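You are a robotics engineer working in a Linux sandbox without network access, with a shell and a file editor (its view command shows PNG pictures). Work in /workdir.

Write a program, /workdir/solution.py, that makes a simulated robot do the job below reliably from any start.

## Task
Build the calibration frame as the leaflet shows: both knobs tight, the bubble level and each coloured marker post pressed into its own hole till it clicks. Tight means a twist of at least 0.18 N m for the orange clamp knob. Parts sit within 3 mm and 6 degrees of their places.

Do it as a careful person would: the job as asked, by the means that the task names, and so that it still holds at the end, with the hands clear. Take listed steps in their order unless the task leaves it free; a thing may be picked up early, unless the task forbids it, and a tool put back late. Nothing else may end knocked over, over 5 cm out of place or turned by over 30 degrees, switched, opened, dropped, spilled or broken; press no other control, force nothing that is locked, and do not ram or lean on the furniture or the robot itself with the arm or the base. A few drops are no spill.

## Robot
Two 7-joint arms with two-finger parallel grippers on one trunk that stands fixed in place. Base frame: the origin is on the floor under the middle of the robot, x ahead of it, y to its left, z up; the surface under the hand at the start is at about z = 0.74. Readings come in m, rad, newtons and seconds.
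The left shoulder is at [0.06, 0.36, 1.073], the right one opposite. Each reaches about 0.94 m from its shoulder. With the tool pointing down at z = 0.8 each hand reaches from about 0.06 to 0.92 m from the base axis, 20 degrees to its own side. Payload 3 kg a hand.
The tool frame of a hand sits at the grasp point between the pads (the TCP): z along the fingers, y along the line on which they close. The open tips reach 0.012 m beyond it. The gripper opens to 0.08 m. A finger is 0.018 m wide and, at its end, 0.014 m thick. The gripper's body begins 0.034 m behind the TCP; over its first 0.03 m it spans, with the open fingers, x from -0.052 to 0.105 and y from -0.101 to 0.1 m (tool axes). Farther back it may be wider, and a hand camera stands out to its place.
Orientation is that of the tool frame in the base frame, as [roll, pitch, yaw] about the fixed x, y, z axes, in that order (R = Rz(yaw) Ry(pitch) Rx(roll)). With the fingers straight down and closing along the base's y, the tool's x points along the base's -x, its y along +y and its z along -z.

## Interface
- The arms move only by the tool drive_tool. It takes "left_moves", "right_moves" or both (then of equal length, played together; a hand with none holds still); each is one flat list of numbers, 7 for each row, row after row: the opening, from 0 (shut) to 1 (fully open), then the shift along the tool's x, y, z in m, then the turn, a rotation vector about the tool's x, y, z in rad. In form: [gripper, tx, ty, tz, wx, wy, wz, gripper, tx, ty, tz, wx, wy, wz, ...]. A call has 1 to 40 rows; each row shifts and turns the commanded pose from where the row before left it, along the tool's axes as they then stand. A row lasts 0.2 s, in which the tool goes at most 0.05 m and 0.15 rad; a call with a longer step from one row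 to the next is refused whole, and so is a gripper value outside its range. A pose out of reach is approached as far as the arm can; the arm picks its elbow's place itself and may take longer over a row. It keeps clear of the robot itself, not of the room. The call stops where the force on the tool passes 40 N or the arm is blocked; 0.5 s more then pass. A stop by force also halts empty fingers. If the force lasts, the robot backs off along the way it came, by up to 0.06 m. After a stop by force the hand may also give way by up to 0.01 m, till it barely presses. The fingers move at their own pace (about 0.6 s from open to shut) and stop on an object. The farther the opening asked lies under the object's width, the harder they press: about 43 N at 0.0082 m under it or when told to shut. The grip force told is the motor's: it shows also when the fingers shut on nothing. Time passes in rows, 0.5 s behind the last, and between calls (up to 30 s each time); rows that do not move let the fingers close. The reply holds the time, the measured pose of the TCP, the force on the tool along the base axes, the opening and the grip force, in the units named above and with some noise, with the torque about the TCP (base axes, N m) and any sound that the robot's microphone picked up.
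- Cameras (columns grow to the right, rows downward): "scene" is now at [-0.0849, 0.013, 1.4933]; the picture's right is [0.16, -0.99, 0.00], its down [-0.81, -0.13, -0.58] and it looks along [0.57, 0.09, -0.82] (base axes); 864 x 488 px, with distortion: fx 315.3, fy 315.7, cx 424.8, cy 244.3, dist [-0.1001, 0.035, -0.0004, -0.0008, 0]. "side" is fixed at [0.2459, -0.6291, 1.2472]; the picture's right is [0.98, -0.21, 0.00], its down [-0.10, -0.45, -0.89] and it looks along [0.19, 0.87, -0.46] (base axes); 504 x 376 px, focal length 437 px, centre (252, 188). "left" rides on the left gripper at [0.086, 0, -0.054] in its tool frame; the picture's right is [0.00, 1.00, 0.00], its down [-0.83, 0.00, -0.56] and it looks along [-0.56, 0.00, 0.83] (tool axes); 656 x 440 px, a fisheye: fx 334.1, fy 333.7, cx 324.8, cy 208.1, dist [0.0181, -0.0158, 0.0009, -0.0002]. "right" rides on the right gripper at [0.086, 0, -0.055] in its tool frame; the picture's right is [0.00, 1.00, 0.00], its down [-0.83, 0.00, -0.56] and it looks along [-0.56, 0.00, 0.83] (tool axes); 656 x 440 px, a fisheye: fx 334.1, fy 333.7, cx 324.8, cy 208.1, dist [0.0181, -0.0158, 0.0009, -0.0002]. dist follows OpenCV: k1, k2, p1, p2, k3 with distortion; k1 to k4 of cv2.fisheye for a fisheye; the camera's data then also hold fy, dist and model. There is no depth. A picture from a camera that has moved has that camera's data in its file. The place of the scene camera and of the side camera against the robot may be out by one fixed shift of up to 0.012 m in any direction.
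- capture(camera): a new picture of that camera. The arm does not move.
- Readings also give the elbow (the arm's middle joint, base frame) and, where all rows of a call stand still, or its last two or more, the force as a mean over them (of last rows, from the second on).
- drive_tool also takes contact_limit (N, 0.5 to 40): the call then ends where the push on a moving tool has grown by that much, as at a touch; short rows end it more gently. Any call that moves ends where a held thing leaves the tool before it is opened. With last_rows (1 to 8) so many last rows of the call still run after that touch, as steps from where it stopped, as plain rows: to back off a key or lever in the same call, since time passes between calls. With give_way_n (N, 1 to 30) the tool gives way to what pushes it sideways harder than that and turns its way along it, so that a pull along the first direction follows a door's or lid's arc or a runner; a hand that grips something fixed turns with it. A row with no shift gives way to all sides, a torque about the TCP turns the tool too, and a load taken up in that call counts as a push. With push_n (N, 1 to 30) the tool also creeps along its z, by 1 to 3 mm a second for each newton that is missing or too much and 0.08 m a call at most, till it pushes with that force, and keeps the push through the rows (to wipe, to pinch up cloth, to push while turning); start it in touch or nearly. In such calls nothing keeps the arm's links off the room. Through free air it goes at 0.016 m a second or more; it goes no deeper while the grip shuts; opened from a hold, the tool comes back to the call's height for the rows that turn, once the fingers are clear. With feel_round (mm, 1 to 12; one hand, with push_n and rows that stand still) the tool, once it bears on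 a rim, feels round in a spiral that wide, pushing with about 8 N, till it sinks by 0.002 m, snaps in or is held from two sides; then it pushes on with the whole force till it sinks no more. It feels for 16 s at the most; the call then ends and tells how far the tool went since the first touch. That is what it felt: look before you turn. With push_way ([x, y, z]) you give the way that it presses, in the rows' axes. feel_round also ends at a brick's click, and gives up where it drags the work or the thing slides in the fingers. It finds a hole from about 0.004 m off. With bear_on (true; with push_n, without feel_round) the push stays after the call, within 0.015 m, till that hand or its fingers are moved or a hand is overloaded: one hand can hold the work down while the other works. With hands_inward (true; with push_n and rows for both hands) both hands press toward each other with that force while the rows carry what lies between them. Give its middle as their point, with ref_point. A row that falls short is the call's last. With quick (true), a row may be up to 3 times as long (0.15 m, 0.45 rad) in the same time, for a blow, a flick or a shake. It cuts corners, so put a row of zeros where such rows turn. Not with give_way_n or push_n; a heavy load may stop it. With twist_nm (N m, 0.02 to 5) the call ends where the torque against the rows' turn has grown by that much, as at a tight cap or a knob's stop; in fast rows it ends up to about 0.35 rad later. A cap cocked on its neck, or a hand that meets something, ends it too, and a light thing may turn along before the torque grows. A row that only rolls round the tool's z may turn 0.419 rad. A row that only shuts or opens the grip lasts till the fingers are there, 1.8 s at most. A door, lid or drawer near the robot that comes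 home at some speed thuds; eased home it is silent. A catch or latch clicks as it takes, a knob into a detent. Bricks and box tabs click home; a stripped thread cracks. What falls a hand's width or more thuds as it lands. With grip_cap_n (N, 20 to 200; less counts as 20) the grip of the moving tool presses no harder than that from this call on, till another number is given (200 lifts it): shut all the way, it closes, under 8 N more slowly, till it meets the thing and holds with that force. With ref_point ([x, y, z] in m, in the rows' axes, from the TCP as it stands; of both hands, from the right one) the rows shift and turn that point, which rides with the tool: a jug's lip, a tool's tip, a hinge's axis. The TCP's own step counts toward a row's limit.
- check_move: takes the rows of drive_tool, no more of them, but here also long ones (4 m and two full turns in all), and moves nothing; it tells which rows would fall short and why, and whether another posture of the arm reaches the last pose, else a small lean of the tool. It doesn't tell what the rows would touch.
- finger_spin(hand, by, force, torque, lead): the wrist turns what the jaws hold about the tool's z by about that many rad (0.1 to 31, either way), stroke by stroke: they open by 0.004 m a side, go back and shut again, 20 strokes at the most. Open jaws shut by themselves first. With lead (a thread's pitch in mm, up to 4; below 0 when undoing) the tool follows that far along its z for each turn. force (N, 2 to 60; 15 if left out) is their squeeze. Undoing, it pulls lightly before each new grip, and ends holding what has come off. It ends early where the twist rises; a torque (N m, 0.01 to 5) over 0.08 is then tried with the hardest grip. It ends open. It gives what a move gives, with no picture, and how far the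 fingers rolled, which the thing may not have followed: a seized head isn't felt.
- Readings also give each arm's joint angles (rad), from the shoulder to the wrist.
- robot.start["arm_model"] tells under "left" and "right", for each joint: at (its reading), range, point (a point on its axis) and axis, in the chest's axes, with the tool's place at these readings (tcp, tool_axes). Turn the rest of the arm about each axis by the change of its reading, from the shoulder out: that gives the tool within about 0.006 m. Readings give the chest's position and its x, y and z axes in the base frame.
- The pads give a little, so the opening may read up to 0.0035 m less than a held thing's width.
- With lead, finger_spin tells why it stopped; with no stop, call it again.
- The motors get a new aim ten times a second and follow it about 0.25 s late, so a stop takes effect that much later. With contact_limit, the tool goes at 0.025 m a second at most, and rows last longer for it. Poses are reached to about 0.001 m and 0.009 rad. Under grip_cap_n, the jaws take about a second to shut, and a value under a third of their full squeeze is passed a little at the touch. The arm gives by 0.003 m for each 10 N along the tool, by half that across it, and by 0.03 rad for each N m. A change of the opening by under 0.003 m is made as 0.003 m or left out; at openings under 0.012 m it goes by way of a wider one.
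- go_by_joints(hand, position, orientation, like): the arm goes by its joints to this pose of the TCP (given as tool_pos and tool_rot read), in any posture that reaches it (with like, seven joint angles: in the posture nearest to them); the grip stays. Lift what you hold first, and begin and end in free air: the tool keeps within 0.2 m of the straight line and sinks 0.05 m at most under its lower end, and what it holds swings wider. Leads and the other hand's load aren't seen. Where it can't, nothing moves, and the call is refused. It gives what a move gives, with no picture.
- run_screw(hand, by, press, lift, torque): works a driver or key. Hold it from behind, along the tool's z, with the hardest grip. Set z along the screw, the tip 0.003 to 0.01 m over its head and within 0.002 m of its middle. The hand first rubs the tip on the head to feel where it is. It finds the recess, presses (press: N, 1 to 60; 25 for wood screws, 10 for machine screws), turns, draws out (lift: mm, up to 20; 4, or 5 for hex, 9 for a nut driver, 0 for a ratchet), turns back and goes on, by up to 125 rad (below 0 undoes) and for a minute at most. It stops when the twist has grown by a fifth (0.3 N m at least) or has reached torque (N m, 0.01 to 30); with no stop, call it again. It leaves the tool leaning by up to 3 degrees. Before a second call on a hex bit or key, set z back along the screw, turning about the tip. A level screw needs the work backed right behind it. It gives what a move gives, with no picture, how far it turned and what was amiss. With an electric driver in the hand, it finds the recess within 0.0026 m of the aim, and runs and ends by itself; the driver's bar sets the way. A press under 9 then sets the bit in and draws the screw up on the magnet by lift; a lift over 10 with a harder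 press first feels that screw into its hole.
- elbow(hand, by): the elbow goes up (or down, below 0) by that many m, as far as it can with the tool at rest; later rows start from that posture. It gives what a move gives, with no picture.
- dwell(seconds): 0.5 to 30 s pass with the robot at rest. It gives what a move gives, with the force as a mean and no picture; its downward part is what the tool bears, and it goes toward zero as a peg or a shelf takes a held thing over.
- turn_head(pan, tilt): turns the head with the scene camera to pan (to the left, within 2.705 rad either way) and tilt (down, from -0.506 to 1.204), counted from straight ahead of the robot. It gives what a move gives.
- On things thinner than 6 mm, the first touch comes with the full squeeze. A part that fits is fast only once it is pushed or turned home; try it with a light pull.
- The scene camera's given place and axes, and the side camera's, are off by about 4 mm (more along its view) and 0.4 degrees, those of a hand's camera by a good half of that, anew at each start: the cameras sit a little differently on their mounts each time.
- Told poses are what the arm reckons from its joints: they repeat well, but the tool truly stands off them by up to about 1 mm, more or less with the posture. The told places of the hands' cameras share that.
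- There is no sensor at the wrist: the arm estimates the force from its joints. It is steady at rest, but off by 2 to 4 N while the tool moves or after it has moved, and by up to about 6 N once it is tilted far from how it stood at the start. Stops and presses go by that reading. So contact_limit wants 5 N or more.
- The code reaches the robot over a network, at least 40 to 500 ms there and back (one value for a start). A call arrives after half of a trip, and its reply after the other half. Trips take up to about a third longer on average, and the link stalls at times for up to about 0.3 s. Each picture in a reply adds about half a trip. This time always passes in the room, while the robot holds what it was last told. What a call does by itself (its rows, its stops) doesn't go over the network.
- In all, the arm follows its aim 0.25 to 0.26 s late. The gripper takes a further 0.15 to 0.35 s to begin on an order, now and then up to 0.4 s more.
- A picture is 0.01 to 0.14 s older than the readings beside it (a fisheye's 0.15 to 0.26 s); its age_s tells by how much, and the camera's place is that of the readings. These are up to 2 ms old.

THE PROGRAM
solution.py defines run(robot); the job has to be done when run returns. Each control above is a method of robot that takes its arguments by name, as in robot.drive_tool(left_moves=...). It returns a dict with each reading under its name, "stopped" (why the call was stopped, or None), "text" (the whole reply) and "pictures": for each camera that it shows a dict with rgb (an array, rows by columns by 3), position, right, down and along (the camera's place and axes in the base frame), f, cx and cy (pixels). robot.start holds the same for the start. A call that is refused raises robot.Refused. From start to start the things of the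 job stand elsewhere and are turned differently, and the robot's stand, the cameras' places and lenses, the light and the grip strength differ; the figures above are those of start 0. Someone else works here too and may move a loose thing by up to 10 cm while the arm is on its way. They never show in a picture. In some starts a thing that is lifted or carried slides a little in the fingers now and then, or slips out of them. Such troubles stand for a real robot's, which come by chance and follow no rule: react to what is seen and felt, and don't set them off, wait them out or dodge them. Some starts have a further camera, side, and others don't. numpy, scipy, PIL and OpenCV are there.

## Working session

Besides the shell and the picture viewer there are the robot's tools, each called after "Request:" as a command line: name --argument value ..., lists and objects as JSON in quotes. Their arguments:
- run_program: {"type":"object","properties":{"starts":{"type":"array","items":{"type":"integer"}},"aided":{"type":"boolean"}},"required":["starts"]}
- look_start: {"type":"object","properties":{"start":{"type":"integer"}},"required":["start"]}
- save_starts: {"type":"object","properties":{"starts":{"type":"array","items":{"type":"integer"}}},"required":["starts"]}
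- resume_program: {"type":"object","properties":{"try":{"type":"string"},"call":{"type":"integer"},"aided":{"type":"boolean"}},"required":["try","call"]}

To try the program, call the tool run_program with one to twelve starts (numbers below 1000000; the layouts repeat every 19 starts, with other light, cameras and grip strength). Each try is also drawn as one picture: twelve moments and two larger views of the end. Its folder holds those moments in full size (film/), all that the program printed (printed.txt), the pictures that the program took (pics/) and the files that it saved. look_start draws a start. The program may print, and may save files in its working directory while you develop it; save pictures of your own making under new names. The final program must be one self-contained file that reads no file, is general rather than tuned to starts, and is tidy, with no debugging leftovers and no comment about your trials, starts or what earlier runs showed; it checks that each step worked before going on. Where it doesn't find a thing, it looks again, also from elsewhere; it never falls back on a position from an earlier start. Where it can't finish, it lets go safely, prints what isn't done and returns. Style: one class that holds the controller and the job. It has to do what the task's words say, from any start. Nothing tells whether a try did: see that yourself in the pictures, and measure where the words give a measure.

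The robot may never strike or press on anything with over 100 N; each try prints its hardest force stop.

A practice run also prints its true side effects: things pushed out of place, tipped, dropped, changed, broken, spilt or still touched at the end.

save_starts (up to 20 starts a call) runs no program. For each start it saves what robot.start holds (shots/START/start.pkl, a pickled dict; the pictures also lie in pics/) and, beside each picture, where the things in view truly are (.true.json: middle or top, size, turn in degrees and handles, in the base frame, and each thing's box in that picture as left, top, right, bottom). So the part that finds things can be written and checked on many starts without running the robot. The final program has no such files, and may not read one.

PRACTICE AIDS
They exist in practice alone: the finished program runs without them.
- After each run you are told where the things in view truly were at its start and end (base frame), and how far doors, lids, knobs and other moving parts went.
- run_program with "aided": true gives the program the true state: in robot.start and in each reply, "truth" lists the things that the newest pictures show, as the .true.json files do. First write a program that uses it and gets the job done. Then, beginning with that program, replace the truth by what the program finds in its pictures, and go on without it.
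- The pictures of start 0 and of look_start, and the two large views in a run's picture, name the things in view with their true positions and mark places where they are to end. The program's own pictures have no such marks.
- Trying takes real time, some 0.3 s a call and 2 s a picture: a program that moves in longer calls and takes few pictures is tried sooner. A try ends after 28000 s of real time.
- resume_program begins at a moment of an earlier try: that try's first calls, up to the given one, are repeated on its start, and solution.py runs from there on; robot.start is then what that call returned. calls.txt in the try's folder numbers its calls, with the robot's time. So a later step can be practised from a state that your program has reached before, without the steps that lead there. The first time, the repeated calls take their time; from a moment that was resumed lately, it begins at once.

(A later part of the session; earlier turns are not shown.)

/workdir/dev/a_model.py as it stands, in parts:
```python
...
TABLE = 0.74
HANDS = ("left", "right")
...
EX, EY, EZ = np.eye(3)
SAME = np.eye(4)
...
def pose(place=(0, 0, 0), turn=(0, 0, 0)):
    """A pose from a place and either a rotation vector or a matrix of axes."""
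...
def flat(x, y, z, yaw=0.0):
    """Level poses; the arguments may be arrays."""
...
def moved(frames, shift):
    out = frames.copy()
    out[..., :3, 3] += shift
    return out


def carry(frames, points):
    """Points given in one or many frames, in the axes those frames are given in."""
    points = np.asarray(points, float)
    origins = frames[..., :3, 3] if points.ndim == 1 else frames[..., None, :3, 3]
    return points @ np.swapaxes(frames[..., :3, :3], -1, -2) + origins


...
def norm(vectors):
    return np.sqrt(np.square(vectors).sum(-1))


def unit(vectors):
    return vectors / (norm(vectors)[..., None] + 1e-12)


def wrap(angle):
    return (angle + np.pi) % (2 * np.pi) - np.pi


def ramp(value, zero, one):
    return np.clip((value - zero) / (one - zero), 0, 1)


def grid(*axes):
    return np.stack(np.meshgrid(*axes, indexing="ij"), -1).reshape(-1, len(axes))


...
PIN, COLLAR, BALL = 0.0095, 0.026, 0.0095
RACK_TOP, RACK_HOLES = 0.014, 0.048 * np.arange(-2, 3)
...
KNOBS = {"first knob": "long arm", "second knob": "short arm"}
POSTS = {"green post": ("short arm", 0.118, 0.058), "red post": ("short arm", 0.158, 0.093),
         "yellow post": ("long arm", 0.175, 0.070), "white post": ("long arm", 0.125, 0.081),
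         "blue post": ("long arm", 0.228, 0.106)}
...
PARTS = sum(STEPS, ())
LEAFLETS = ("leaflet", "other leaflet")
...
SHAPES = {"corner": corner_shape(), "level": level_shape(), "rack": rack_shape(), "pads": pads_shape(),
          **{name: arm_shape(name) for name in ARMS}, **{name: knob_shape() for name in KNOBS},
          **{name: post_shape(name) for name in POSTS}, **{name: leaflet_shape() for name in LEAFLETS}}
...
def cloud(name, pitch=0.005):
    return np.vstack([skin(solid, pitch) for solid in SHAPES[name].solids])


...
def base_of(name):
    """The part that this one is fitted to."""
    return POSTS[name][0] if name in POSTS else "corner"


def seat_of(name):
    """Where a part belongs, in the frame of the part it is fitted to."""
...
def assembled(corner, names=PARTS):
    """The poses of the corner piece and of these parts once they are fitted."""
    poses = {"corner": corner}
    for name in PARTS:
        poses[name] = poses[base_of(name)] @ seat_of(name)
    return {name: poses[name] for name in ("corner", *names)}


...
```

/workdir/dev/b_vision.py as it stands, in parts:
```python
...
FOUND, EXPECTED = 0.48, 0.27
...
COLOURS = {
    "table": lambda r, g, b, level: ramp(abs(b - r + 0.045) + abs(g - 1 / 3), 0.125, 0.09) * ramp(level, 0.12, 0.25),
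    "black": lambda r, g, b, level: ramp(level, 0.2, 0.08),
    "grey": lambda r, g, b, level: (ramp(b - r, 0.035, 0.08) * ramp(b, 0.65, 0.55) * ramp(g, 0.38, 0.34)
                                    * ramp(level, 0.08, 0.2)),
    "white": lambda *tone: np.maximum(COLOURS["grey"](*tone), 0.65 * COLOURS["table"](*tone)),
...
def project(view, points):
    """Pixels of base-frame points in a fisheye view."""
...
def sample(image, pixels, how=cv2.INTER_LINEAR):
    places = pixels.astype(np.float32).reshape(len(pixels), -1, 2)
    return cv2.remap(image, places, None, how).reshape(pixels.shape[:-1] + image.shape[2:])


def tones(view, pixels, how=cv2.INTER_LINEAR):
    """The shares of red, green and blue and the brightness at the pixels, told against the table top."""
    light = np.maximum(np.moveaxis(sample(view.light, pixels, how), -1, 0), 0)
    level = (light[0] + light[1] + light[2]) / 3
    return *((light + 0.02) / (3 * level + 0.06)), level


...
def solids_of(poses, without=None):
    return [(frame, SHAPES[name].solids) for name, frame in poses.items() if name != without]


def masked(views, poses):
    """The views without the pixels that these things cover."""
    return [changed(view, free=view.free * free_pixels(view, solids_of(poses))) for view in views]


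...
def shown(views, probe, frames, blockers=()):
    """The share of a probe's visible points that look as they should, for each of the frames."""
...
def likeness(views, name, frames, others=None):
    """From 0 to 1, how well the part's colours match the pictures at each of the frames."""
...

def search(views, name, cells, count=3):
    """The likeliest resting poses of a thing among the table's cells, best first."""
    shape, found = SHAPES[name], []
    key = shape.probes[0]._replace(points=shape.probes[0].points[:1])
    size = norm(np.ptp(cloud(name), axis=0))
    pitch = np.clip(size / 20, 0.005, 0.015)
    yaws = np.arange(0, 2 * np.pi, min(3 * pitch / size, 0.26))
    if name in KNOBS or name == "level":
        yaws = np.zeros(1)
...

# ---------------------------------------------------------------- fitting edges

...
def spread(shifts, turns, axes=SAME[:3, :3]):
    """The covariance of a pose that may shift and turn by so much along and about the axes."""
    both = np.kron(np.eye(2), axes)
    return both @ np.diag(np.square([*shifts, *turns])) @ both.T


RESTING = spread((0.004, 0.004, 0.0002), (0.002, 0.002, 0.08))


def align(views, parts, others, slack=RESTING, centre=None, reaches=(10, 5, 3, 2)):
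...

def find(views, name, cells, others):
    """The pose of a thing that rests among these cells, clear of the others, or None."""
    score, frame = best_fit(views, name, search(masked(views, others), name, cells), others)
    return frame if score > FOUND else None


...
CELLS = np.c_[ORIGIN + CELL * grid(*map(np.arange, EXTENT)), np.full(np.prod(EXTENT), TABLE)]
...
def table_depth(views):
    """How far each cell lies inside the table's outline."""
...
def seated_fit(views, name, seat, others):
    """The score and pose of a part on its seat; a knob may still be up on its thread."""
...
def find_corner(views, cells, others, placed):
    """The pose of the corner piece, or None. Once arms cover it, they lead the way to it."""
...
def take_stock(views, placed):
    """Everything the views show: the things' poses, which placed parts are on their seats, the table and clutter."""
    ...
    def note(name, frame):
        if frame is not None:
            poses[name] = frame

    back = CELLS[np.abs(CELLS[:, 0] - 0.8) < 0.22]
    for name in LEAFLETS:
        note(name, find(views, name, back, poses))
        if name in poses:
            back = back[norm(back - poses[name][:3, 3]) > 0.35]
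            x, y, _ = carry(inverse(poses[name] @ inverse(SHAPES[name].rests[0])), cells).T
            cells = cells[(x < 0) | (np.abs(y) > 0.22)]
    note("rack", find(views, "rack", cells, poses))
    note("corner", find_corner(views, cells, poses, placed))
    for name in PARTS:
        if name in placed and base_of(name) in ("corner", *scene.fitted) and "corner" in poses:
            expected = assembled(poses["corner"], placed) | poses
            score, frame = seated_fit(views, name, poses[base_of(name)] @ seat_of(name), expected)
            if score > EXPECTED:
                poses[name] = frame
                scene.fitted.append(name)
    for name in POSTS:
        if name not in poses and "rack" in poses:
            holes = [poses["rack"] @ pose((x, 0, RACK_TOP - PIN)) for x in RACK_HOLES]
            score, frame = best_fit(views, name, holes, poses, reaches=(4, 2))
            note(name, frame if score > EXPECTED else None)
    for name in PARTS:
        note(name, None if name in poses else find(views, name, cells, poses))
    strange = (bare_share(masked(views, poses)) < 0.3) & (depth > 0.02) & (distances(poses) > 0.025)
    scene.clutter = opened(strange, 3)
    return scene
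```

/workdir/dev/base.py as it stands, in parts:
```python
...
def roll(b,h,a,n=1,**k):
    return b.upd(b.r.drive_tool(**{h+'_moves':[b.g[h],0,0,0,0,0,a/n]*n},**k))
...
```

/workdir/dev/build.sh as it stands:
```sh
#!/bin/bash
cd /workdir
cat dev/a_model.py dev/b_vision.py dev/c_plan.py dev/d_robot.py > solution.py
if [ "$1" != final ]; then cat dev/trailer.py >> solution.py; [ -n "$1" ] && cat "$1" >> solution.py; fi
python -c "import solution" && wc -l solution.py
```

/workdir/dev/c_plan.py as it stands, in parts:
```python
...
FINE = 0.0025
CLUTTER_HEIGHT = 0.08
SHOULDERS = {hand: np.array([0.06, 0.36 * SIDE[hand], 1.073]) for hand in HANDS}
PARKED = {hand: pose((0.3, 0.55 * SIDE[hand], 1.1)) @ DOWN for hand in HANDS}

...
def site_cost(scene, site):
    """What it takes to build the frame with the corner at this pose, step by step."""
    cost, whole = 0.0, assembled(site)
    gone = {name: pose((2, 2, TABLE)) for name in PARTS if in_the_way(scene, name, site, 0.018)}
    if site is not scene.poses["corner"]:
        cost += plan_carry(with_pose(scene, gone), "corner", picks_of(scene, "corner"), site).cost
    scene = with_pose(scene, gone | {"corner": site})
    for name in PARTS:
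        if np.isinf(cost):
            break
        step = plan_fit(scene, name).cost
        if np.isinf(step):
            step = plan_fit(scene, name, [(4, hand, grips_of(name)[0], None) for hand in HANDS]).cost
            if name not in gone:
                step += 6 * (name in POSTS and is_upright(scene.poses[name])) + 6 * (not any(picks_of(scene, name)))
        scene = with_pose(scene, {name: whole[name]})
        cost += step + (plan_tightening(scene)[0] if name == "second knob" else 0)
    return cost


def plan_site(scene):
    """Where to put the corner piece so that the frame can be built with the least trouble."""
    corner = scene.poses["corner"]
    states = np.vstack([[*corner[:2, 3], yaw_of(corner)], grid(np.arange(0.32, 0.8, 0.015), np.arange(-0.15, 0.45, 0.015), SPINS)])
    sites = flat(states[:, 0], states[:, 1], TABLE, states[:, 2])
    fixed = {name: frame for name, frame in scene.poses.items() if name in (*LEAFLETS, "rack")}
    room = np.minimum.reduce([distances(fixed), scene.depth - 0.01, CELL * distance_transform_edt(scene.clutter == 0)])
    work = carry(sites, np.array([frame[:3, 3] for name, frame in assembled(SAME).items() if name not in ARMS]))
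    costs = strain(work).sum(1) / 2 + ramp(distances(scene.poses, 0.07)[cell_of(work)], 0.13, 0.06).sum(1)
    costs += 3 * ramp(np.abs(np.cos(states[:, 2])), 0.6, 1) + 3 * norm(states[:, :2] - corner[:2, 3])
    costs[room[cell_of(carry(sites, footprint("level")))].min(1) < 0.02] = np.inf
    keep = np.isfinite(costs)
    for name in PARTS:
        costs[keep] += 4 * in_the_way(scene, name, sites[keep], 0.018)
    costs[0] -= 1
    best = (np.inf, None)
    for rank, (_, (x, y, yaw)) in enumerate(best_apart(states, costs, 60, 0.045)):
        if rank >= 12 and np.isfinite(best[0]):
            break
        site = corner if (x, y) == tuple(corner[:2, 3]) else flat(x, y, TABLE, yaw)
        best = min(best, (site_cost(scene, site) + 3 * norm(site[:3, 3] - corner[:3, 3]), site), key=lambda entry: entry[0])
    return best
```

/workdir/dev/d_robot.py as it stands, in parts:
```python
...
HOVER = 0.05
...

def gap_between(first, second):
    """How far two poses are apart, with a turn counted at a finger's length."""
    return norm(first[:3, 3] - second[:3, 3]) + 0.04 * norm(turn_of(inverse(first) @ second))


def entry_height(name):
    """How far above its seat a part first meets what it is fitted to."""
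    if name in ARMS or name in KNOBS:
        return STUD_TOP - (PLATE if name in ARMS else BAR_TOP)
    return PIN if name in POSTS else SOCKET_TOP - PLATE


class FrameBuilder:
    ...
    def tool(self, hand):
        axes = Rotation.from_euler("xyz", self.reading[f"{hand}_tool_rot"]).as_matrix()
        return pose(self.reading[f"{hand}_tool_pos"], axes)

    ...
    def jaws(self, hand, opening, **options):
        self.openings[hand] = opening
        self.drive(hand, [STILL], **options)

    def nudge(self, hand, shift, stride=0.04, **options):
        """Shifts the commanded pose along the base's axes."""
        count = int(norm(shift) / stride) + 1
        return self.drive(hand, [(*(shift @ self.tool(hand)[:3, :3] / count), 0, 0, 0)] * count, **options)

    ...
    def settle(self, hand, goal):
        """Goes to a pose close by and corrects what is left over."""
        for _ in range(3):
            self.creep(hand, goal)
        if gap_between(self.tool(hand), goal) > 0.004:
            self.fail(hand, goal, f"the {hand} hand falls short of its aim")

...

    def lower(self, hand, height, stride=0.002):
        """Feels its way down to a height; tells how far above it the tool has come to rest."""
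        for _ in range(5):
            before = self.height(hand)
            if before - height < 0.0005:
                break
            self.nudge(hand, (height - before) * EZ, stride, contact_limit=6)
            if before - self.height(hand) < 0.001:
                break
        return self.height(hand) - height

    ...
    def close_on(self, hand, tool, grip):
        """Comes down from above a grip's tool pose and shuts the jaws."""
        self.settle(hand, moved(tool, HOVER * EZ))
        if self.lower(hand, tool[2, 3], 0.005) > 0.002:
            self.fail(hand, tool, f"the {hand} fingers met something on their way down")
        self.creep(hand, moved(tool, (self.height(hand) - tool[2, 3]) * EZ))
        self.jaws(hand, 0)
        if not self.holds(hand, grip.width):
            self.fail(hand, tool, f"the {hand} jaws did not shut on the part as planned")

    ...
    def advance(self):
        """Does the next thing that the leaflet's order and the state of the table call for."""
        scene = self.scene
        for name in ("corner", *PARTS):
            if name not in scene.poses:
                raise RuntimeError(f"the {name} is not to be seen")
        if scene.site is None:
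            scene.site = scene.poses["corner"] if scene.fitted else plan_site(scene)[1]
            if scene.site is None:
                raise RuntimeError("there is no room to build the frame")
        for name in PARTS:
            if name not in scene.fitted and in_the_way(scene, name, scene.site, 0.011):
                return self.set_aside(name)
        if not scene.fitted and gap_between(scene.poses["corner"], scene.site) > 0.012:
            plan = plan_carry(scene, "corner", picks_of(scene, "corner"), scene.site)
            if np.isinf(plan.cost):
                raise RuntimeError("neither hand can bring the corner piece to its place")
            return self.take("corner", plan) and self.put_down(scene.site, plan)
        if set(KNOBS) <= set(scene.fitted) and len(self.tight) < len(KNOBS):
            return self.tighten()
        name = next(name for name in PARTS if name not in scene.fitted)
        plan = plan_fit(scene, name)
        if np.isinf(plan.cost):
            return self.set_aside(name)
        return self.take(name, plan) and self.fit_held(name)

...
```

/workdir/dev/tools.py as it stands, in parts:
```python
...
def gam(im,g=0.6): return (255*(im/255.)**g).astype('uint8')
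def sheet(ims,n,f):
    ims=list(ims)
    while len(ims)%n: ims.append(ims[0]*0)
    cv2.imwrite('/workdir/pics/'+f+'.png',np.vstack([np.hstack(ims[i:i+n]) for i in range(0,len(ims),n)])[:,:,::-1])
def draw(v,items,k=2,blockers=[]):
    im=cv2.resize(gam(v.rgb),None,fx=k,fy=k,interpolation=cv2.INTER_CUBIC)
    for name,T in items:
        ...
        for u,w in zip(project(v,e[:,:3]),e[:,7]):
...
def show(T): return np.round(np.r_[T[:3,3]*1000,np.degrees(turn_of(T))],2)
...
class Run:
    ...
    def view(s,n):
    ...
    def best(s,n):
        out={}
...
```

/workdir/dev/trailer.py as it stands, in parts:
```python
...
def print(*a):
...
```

View /workdir/pics/v.png

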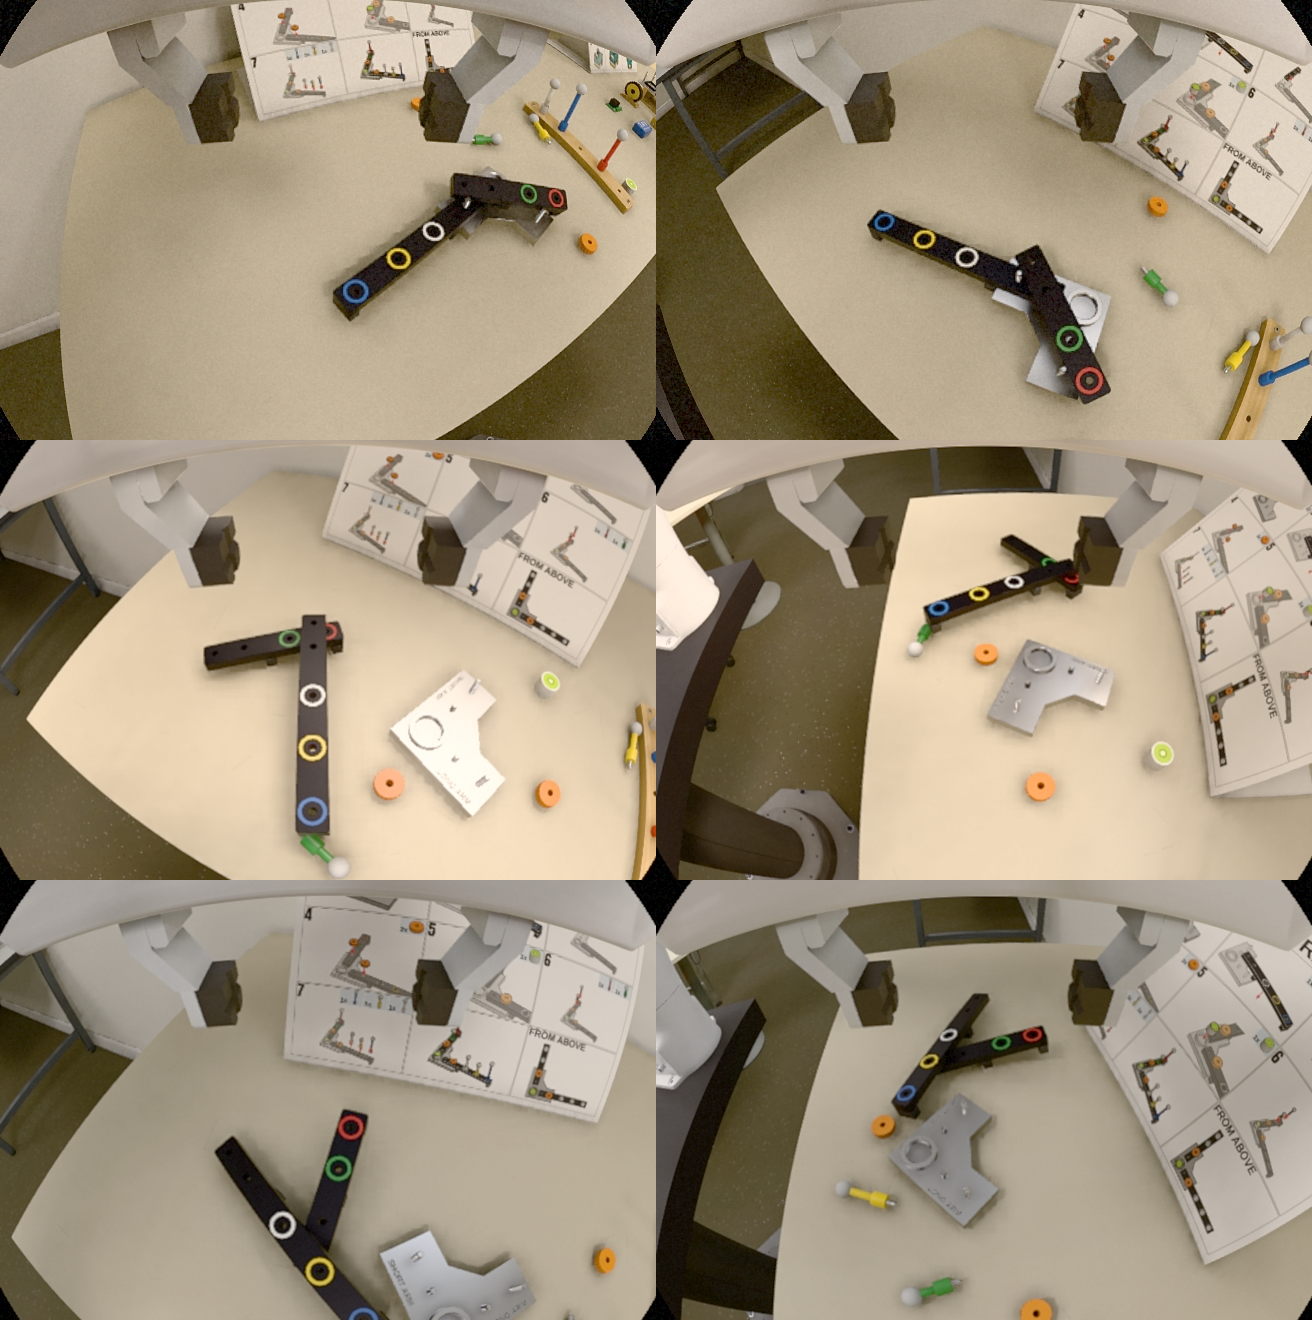

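```bash
cd /workdir; python - <<'E'
exec(open('/workdir/dev/tools.py').read())
ims=[]
for n in (17,18,19,21,22,24,26):
    r=Run('036_start%d'%n); vs=[r.view(k) for k in range(10)]; P=r.scene['poses']; row=[]
    for name in ('level','first knob'):
        if name=='first knob': 
            t=[t for k in range(10) for t in r.pics[k][4] if 'knob' in t['name']][0]; T=flat(*t['centre'][:2],TABLE)
        else: T=P[name]
        c=carry(T,0.008*EZ); best=sorted([v for v in vs if sample(v.free,project(v,c[None])[None])[0,0]>0 and (np.abs(project(v,c)-(328,220))<(290,180)).all()],key=lambda v:norm(v.eye[:3,3]-c))
        for v in (best[0],best[len(best)//2],best[-1]):
            u=project(v,c).astype(int); row.append(cv2.resize(np.ascontiguousarray(gam(v.rgb)[u[1]-32:u[1]+32,u[0]-32:u[0]+32][::-1,::-1]),(170,170),interpolation=cv2.INTER_CUBIC))
        if name=='level':
            out=[]
            for v in best:
                d=unit((v.eye[:3,3]-c)*(1,1,0)); t=tones(v,project(v,(c+0.013*d)[None])[None]); out.append([float(COLOURS[k](*t)[0,0]) for k in ('grey','white')]+[float(t[3][0,0])])
            print(n,np.round(out,2).T.tolist())
    ims+=row
sheet(ims,6,'v')
E
```

```text
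17 [[0.0, 0.0, 1.0, 0.48, 0.12, 0.0], [0.65, 0.65, 1.0, 0.48, 0.63, 0.65], [0.35, 0.26, 0.63, 0.58, 0.56, 0.33]]
18 [[0.0, 1.0, 0.0, 0.0, 0.0, 0.0], [0.65, 1.0, 0.0, 0.65, 0.65, 0.0], [0.41, 0.83, 0.05, 0.29, 0.26, 0.78]]
19 [[0.0, 0.65, 1.0, 0.0, 1.0, 0.0, 0.0], [0.65, 0.65, 1.0, 0.0, 1.0, 0.65, 0.65], [0.34, 0.6, 0.69, 0.08, 0.65, 0.29, 0.35]]
21 [[1.0, 0.0, 1.0, 0.0, 0.56, 0.71, 0.0, 0.25], [1.0, 0.65, 1.0, 0.29, 0.56, 0.71, 0.19, 0.45], [0.36, 0.27, 0.48, 0.18, 0.28, 0.28, 0.16, 0.22]]
22 [[0.54, 0.0, 0.65, 0.64, 0.71, 1.0, 0.0, 0.94, 0.52], [0.54, 0.65, 0.65, 0.64, 0.71, 1.0, 0.53, 0.94, 0.52], [0.43, 0.28, 0.34, 0.44, 0.34, 0.47, 0.23, 0.35, 0.61]]
24 [[0.0, 0.05, 0.0, 0.0, 0.0], [0.65, 0.65, 0.65, 0.65, 0.65], [0.38, 0.56, 0.45, 0.36, 0.53]]
26 [[1.0, 0.0, 0.83, 0.0, 1.0, 0.59], [1.0, 0.65, 0.83, 0.65, 1.0, 0.59], [0.7, 0.3, 0.64, 0.39, 0.86, 0.6]]
```

View /workdir/pics/v.png

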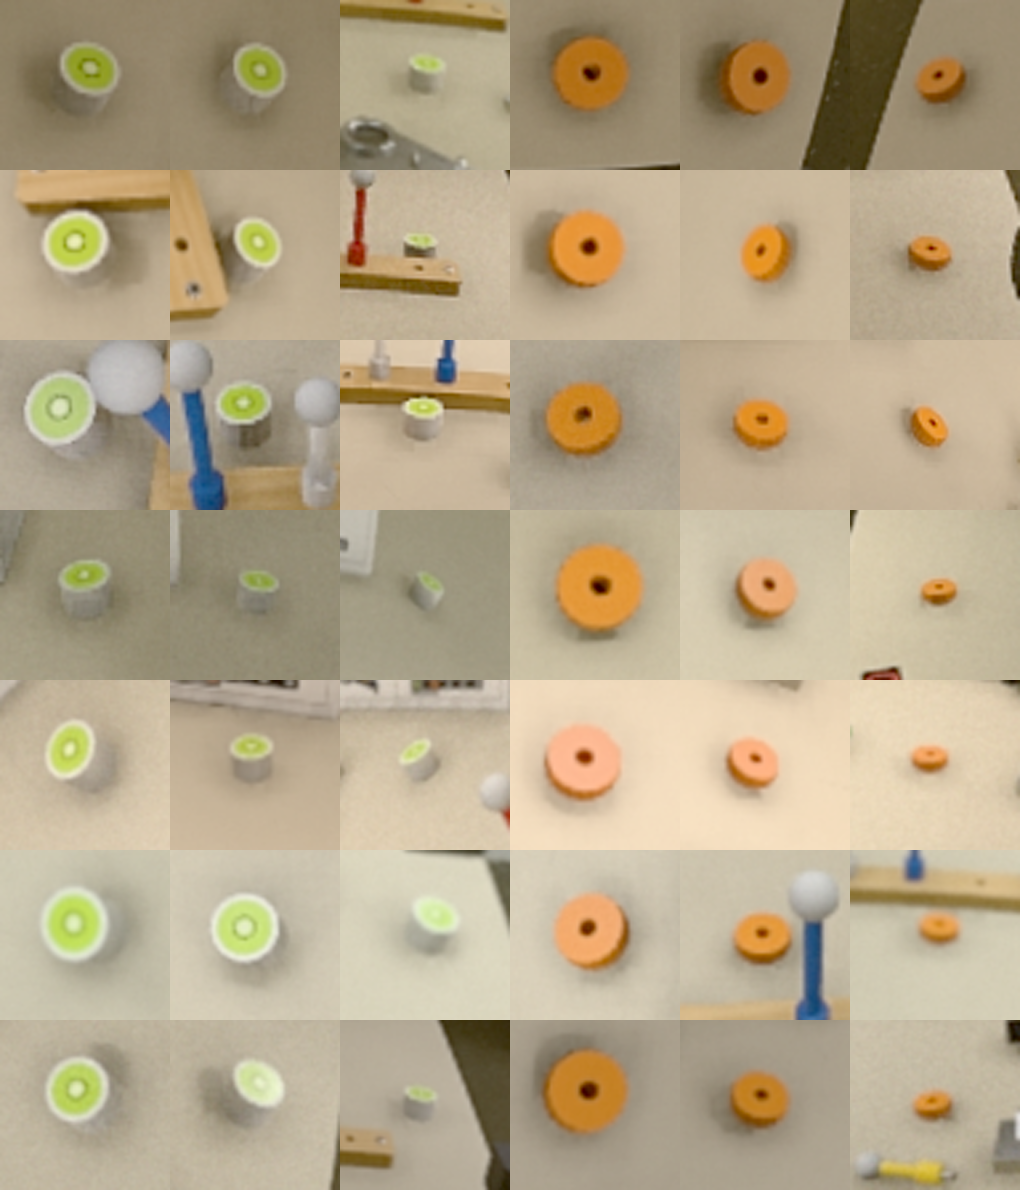

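```bash
cd /workdir; python - <<'E'
def sub(f,a,b):
    s=open(f).read(); assert s.count(a)==1,(f,a,s.count(a)); open(f,'w').write(s.replace(a,b))
b='dev/b_vision.py'; d='dev/d_robot.py'; c='dev/c_plan.py'
s=open(b).read()
i=s.index('def search(views'); j=s.index('# ---------------------------------------------------------------- fitting edges')
s=s[:i]+'''def poses_of(states, rest):
    """Poses from rows of x, y, z, yaw, pitch and roll."""
    frames = flat(*states[:, :3].T)
    frames[:, :3, :3] = Rotation.from_euler("ZYX", states[:, 3:]).as_matrix()
    return frames @ rest


def search(views, name, cells, perched=False):
    """The likeliest poses of a thing over these cells: at rest on the table, or perched on something."""
    shape, found = SHAPES[name], []
    key = shape.probes[0]._replace(points=shape.probes[0].points[:1])
    size = norm(np.ptp(cloud(name), axis=0))
    pitch = np.clip(size / 20, 0.005, 0.015)
    yaws = np.arange(0, 2 * np.pi, min(3 * pitch / size, 0.26))
    if name in KNOBS or name == "level":
        yaws = np.zeros(1)
    elif name in LEAFLETS:
        yaws = np.linspace(-0.7, 0.7, 15)
    turn = 2 * pitch / size
    steps = grid((0, -pitch, pitch), (0, -pitch, pitch), [0], (0, -turn, turn) if len(yaws) > 1 else [0], [0], [0])
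    turns, rises, scales = grid(yaws, [0], [0]), np.zeros(1), (1, 0.7, 0.5, 0.3, 0.15)
    if perched:
        steps = np.random.default_rng(0).normal(size=(200, 6)) * (np.arange(200) > 0)[:, None]
        steps *= (pitch / 2, pitch / 2, pitch / 2, turn * (len(yaws) > 1), turn, 0.2 * (name not in POSTS))
        turns, rises, scales = grid(yaws, (0, -0.25, 0.25), [0]), 0.008 * np.arange(5), np.geomspace(1, 0.15, 10)
    for rest in shape.rests + [SAME] * (perched and name in POSTS):
        anchor = carry(rest, key.points[0, 0])
        rest, spots = moved(rest, -anchor), np.vstack([cells + (anchor[2] + rise) * EZ for rise in rises])
        heat = np.concatenate([shown(views, key, flat(*part.T) @ rest) for part in np.array_split(spots, 4 * len(rises))])
        seeds = spots[np.argsort(-heat)[:np.count_nonzero(heat > 0.3)]]
        seeds = seeds[np.sort(np.unique(np.round(seeds / pitch), axis=0, return_index=True)[1])[:500]]
        if not len(seeds):
            continue
        states = np.c_[np.repeat(seeds, len(turns), 0), np.tile(turns, (len(seeds), 1))]
        some = views[::1 + (len(states) * len(views) > 40000)]
        scores = np.concatenate([likeness(some, name, poses_of(states[first:first + 8000], rest))
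                                 for first in range(0, len(states), 8000)])
        for _ in range(6):
            state = states[scores.argmax()]
            scores[(norm(states[:, :2] - state[:2]) < 3 * pitch) & (np.abs(wrap(states[:, 3] - state[3])) < 0.5)] = -1
            for scale in scales:
                tries = state + scale * steps
                values = likeness(views, name, poses_of(tries, rest))
                state = tries[values.argmax()]
            found.append((values.max(), poses_of(state[None], rest)[0]))
    return [frame for _, frame in sorted(found, key=lambda entry: -entry[0])[:3]]


'''+s[j:]
open(b,'w').write(s)
sub(b,'''RESTING = spread((0.004, 0.004, 0.0002), (0.002, 0.002, 0.08))
''','''RESTING = spread((0.004, 0.004, 0.0002), (0.002, 0.002, 0.08))
PERCHED = spread([0.004] * 3, [0.08] * 3)
''')
sub(b,'''def find(views, name, cells, others):
    """The pose of a thing that rests among these cells, clear of the others, or None."""
    score, frame = best_fit(views, name, search(masked(views, others), name, cells), others)
    return frame if score > FOUND else None
''','''def find(views, name, cells, others, perched=False):
    """The pose of a thing over these cells, clear of the others, or None."""
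    starts = search(masked(views, others), name, cells, perched)
    score, frame = best_fit(views, name, starts, others, slack=PERCHED if perched else RESTING)
    return frame if score > FOUND else None
''')
s=open(b).read()
i=s.index('    note("corner", find_corner('); j=s.index('    strange = (bare_share')
s=s[:i]+'''    for perched in (False, True, True):
        if "corner" not in poses:
            note("corner", find_corner(views, cells, poses, placed))
        if "corner" not in poses and perched:
            note("corner", find(views, "corner", cells, poses, perched))
        for name in PARTS:
            base = KNOBS.get(name, base_of(name))
            if (name in placed or name in KNOBS) and "corner" in poses and base in ("corner", *scene.fitted):
                expected = assembled(poses["corner"], placed) | poses
                score, frame = seated_fit(views, name, poses[base_of(name)] @ seat_of(name), expected)
                if score > EXPECTED and name not in scene.fitted:
                    poses[name] = frame
                    scene.fitted.append(name)
        for name in POSTS:
            if name not in poses and "rack" in poses:
                holes = [poses["rack"] @ pose((x, 0, RACK_TOP - PIN)) for x in RACK_HOLES]
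                score, frame = best_fit(views, name, holes, poses, reaches=(4, 2))
                note(name, frame if score > EXPECTED else None)
        for name in PARTS:
            note(name, None if name in poses else find(views, name, cells, poses, perched))
        if {"corner", *PARTS} <= set(poses):
            break
'''+s[j:]
open(b,'w').write(s)
E
cat > dev/t28.py <<'E'
# offline survey: TAG firstpic(neg = from the end) nplaced ...
exec(open('/workdir/dev/tools.py').read())
import time
args=sys.argv[1:]; ims=[]
_bf=best_fit; sc_={}
def best_fit(v,name,st,o,**k):
    s,f=_bf(v,name,st,o,**k); sc_.setdefault(name,[]).append(round(float(s),2)); return s,f
for tag,n,m in zip(args[::3],args[1::3],args[2::3]):
    r=Run(tag); n=int(n)%len(r.pics); vs=[r.view(k) for k in range(n,n+10)]; sc_.clear()
    if n==0:
        for v in vs: v.eye=v.eye@r.fixes[HANDS[v.k]]
    t=time.time(); sc=take_stock(vs,set(PARTS[:int(m)])); print(tag,sc.fitted,'missing',[p for p in ('corner','rack',*PARTS) if p not in sc.poses],'%.0fs'%(time.time()-t))
    print('   ',{k[:7]:v for k,v in sc_.items()})
    truth={(t['name'],tuple(t['centre'])):t for v in vs for t in v.truth}
    for name,T in sc.poses.items():
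        if name in PARTS or name=='corner':
            lo,hi=cloud(name).min(0),cloud(name).max(0); c=carry(T,(lo+hi)/2)
            t=min(truth.values(),key=lambda t:norm(np.array(t['centre'])-c)); e=1000*(c-t['centre']); tilt=np.degrees(np.arccos(T[2,2]))
            if norm(e)>2 or abs(tilt-t['tilt'])>2 or (4<tilt<84): print('     ',name,t['name'],e.round(1),round(tilt,1),t['tilt'])
    ims+=[cv2.resize(draw(v,list(sc.poses.items()),1.5),None,fx=0.66,fy=0.66,interpolation=cv2.INTER_AREA) for v in (vs[1],vs[3])]
sheet(ims,2,'v')
E
time python dev/t28.py 036_start18 -10 1 036_start22 -10 0 036_start26 -10 0
```

```text
036_start18 ['long arm'] missing ['short arm'] 44s
    {'leaflet': [0.95], 'other l': [0.86], 'rack': [0.84], 'corner': [0.25, 0.21, 0.28, 0.28], 'long ar': [0.0, 0.0, 0.0, 0.81, 0.81, 0.81, 0.81], 'first k': [0.0, 0.98, 0.0, 0.0], 'green p': [0.0, 0.84], 'red pos': [0.87], 'yellow ': [0.02, 0.77], 'white p': [0.66], 'blue po': [0.9], 'short a': [0.22, 0.44, 0.44], 'second ': [0.98], 'level': [0.98]}
      yellow post yellow marker post [ 2.1 -2.1  0.4] 87.5 88
036_start22 [] missing [] 44s
    {'leaflet': [0.84], 'other l': [0.76], 'rack': [0.85], 'corner': [0.92, 0.31, 0.32], 'green p': [0.0, 0.84], 'red pos': [0.83], 'yellow ': [0.02, 0.76], 'white p': [0.58], 'blue po': [0.82], 'long ar': [0.22, 0.67], 'short a': [0.48, 0.77], 'first k': [0.98], 'second ': [0.98], 'level': [0.98]}
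      corner steel corner piece [ 1.   2.2 -0.4] 0.1 0
      second knob orange clamp knob [1.2 2.3 0.3] 0.0 0
      level bubble level [ 0.9  2.6 -0.1] 0.0 0
      green post green marker post [1.5 2.1 0.4] 86.8 87
      yellow post yellow marker post [1.7 1.2 0.2] 87.5 88
      long arm long frame arm [0.9 2.  0. ] 0.8 1
      short arm short frame arm [0.5 2.5 0.2] 0.7 0
036_start26 [] missing [] 32s
    {'leaflet': [0.98], 'other l': [0.91], 'rack': [0.88], 'corner': [0.97, 0.37, 0.35], 'green p': [0.0, 0.93], 'red pos': [0.7], 'yellow ': [0.02, 0.82], 'white p': [0.74], 'blue po': [0.8], 'long ar': [0.62], 'short a': [0.38, 0.81], 'first k': [0.98], 'second ': [0.97], 'level': [0.76]}
      long arm long frame arm [-3.   0.8 -1.9] 0.1 14
      short arm short frame arm [-0.7 -0.4 -0.3] 11.8 12
real	2m2.750s
user	2m4.487s
sys	0m1.297s
```

View /workdir/pics/v.png

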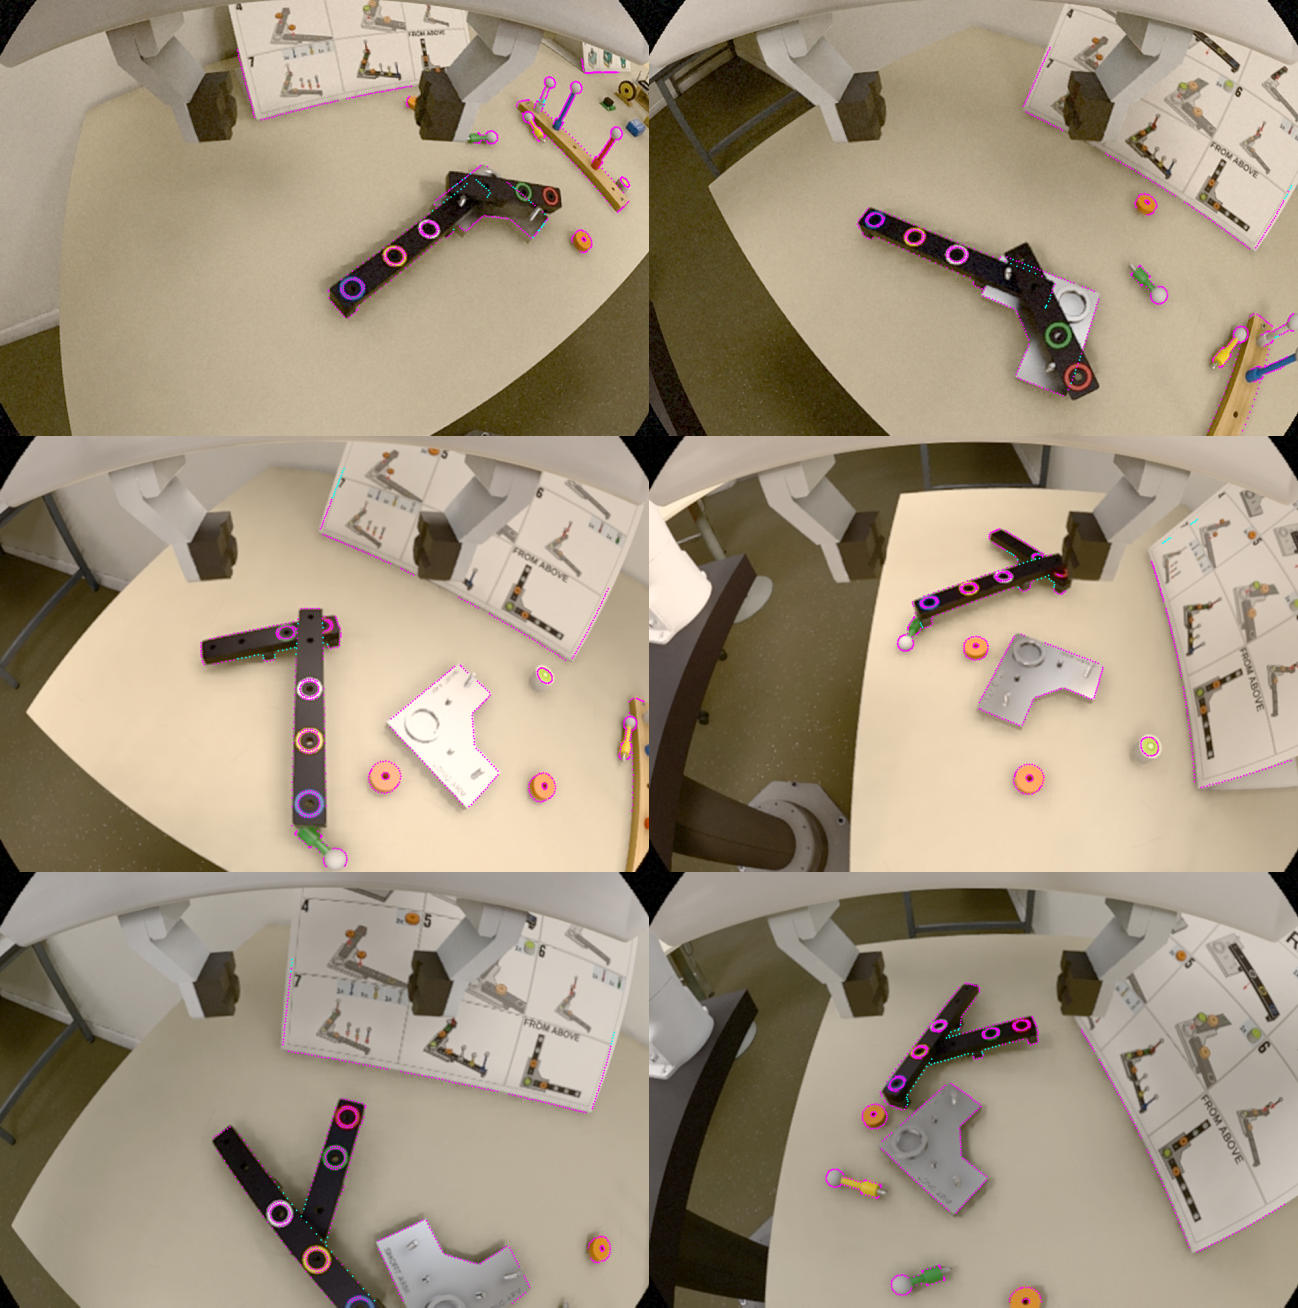

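```bash
cd /workdir; python - <<'E'
exec(open('/workdir/dev/tools.py').read())
import time
r=Run('036_start18'); N=len(r.pics); vs=[r.view(k) for k in range(N-10,N)]
others=dict(r.scene['poses']); name='short arm'
cells=CELLS[(table_depth(vs).ravel()>0)&(CELLS[:,0]<1)&(CELLS[:,1]>-0.62)]
for lab,mv in (('masked',masked(vs,others)),('open',masked(vs,{k:v for k,v in others.items() if k!='corner'}))):
    t=time.time(); st=search(mv,name,cells,True); print(lab,time.time()-t)
    for f0 in st:
        s,f=best_fit(vs,name,[f0],others,slack=PERCHED); print('%.2f'%s,show(f0),show(f),carry(f,(0.0995,0,0.013)).round(3),[round(float(shown(vs,p,f[None],solids_of(others))[0]),2) for p in SHAPES[name].probes])
sheet([cv2.resize(draw(v,[(name,best_fit(vs,name,st,others,slack=PERCHED)[1])],1.5),None,fx=0.66,fy=0.66,interpolation=cv2.INTER_AREA) for v in vs[1:5]],2,'v')
E
```

```text
masked 12.247264623641968
0.44 [598.19  98.51 767.15 -53.45  95.26 -89.58] [595.76  97.54 772.66 -46.74  81.88 -95.53] [0.558 0.005 0.773] [0.88, 0.94, 0.96, 0.25, 0.3]
0.23 [ 604.65  102.58  741.38  -25.76   23.87 -119.36] [ 601.39  108.1   772.25  -22.17   39.57 -113.32] [0.561 0.017 0.781] [0.78, 0.74, 0.85, 0.2, 0.24]
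0.21 [534.09 -93.45 783.51 -84.61 -50.55  53.58] [531.05 -92.83 776.39 -75.08 -46.15  53.17] [0.562 0.003 0.775] [0.94, 0.8, 0.91, 0.02, 0.01]
open 11.8616201877594
0.83 [ 604.37   95.51  760.06    2.27    1.04 -118.71] [ 613.24   87.95  760.18   12.26  -19.48 -118.63] [0.56  0.004 0.771] [0.9, 0.91, 0.93, 0.96, 0.99]
0.37 [590.31 101.16 791.56 -55.21 103.86 -75.73] [591.83  99.49 779.78 -55.16  96.11 -84.02] [0.555 0.006 0.775] [0.89, 0.83, 0.95, 0.32, 0.33]
0.36 [566.21 108.45 798.84 -55.92  90.52 -74.15] [591.11  99.96 779.77 -55.08  95.26 -84.4 ] [0.555 0.006 0.775] [0.9, 0.83, 0.95, 0.33, 0.35]
```

```bash
cd /workdir; python - <<'E'
def sub(f,a,b):
    s=open(f).read(); assert s.count(a)==1,(f,a,s.count(a)); open(f,'w').write(s.replace(a,b))
b='dev/b_vision.py'; d='dev/d_robot.py'; c='dev/c_plan.py'
sub(b,'''    starts = search(masked(views, others), name, cells, perched)
''','''    alike = {other: frame for other, frame in others.items() if SHAPES[other].probes[0].colour == SHAPES[name].probes[0].colour
             or other in LEAFLETS}
    starts = search(masked(views, alike if perched else others), name, cells, perched)
''')
sub(b,'''        for name in PARTS:
            base = KNOBS.get(name, base_of(name))
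            if (name in placed or name in KNOBS) and "corner" in poses and base in ("corner", *scene.fitted):
''','''        for name in [name for name in PARTS if (name in placed or name in KNOBS) and name not in scene.fitted]:
            if "corner" in poses and KNOBS.get(name, base_of(name)) in ("corner", *scene.fitted):
''')
sub(b,"if score > EXPECTED and name not in scene.fitted:","if score > EXPECTED:")
sub(d,'''    def lower(self, hand, height, stride=0.002):''','''    def lower(self, hand, height, stride=0.002, up=EZ):''')
sub(d,"self.nudge(hand, (height - before) * EZ, stride, contact_limit=6)","self.nudge(hand, (height - before) * up / up[2], stride, contact_limit=6)")
sub(d,'''        """Comes down from above a grip's tool pose and shuts the jaws."""
        self.settle(hand, moved(tool, HOVER * EZ))
        if self.lower(hand, tool[2, 3], 0.005) > 0.002:''','''        """Comes down to a grip's tool pose along the pads' faces and shuts the jaws."""
        up = unit(EZ - tool[2, 1] * tool[:3, 1])
        self.settle(hand, moved(tool, HOVER * up))
        if self.lower(hand, tool[2, 3], 0.005, up) > 0.002:''')
sub(c,'''    if site is not scene.poses["corner"]:''','''    if gap_between(site, scene.poses["corner"]) > ON_SITE:''')
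sub(c,'''        site = corner if (x, y) == tuple(corner[:2, 3]) else flat(x, y, TABLE, yaw)
''','''        site = flat(x, y, TABLE, yaw)
''')
sub(c,'''CLUTTER_HEIGHT = 0.08
''','''CLUTTER_HEIGHT = 0.08
ON_SITE = 0.012
''')
sub(d,'''gap_between(scene.poses["corner"], scene.site) > 0.012:''','''(gap_between(corner, scene.site) > ON_SITE or corner[2, 2] < 0.998):''')
sub(d,'''        if scene.site is None:
            scene.site = scene.poses["corner"] if''','''        corner = scene.poses["corner"]
        if scene.site is None:
            scene.site = corner if''')
s=open(d).read(); i=s.index('def gap_between'); j=s.index('def entry_height'); g=s[i:j]; open(d,'w').write(s[:i]+s[j:])
sub('dev/a_model.py','def ramp(',g+'def ramp(')
E
time python dev/t28.py 036_start18 -10 1 036_start22 -10 0 036_start17 -10 2 036_start24 -10 3
```

```text
036_start18 ['long arm'] missing [] 31s
    {'leaflet': [0.95], 'other l': [0.86], 'rack': [0.84], 'corner': [0.25, 0.21, 0.28, 0.28], 'long ar': [0.0, 0.0, 0.0, 0.81, 0.81], 'first k': [0.0, 0.98, 0.0], 'green p': [0.0, 0.84], 'red pos': [0.87], 'yellow ': [0.02, 0.77], 'white p': [0.66], 'blue po': [0.9], 'short a': [0.22, 0.83], 'second ': [0.98], 'level': [0.98]}
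      yellow post yellow marker post [ 2.1 -2.1  0.4] 87.5 88
      short arm short frame arm [ 0.  -0.4  0.2] 19.1 20
036_start22 [] missing [] 46s
    {'leaflet': [0.84], 'other l': [0.76], 'rack': [0.85], 'corner': [0.92, 0.31, 0.32], 'green p': [0.0, 0.84], 'red pos': [0.83], 'yellow ': [0.02, 0.76], 'white p': [0.58], 'blue po': [0.82], 'long ar': [0.22, 0.67], 'short a': [0.48, 0.77], 'first k': [0.98], 'second ': [0.98], 'level': [0.98]}
      corner steel corner piece [ 1.   2.2 -0.4] 0.1 0
      second knob orange clamp knob [1.2 2.3 0.3] 0.0 0
      level bubble level [ 0.9  2.6 -0.1] 0.0 0
      green post green marker post [1.5 2.1 0.4] 86.8 87
      yellow post yellow marker post [1.7 1.2 0.2] 87.5 88
      long arm long frame arm [0.9 2.  0. ] 0.8 1
      short arm short frame arm [0.5 2.5 0.2] 0.7 0
036_start17 ['long arm', 'short arm', 'first knob'] missing [] 20s
    {'leaflet': [0.93], 'other l': [0.42], 'rack': [0.71], 'corner': [0.65, 0.37, 0.21, 0.65, 0.64, 0.66], 'long ar': [0.76, 0.0, 0.0, 0.76, 0.76, 0.76, 0.76], 'short a': [0.91, 0.0, 0.0, 0.91, 0.91, 0.91, 0.91], 'first k': [0.98], 'second ': [0.0, 0.96], 'green p': [0.0, 0.84], 'red pos': [0.85], 'yellow ': [0.02, 0.77], 'white p': [0.6], 'blue po': [0.85], 'level': [0.98]}
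036_start24 ['long arm', 'short arm', 'first knob', 'second knob'] missing [] 20s
    {'leaflet': [0.93], 'other l': [0.87], 'rack': [0.92], 'corner': [0.86, 0.37, 0.37, 0.86, 0.86], 'long ar': [0.75, 0.0, 0.02, 0.75, 0.75, 0.75], 'short a': [0.8, 0.01, 0.0, 0.8, 0.8, 0.8], 'first k': [0.97], 'second ': [0.98], 'green p': [0.0, 0.88], 'red pos': [0.84], 'yellow ': [0.0, 0.85], 'white p': [0.61], 'blue po': [0.77], 'level': [0.91]}
real	2m0.226s
user	2m1.594s
sys	0m1.227s
```

```bash
cd /workdir; dev/build.sh dev/m_chaos.py
```

```text
1882 solution.py
```

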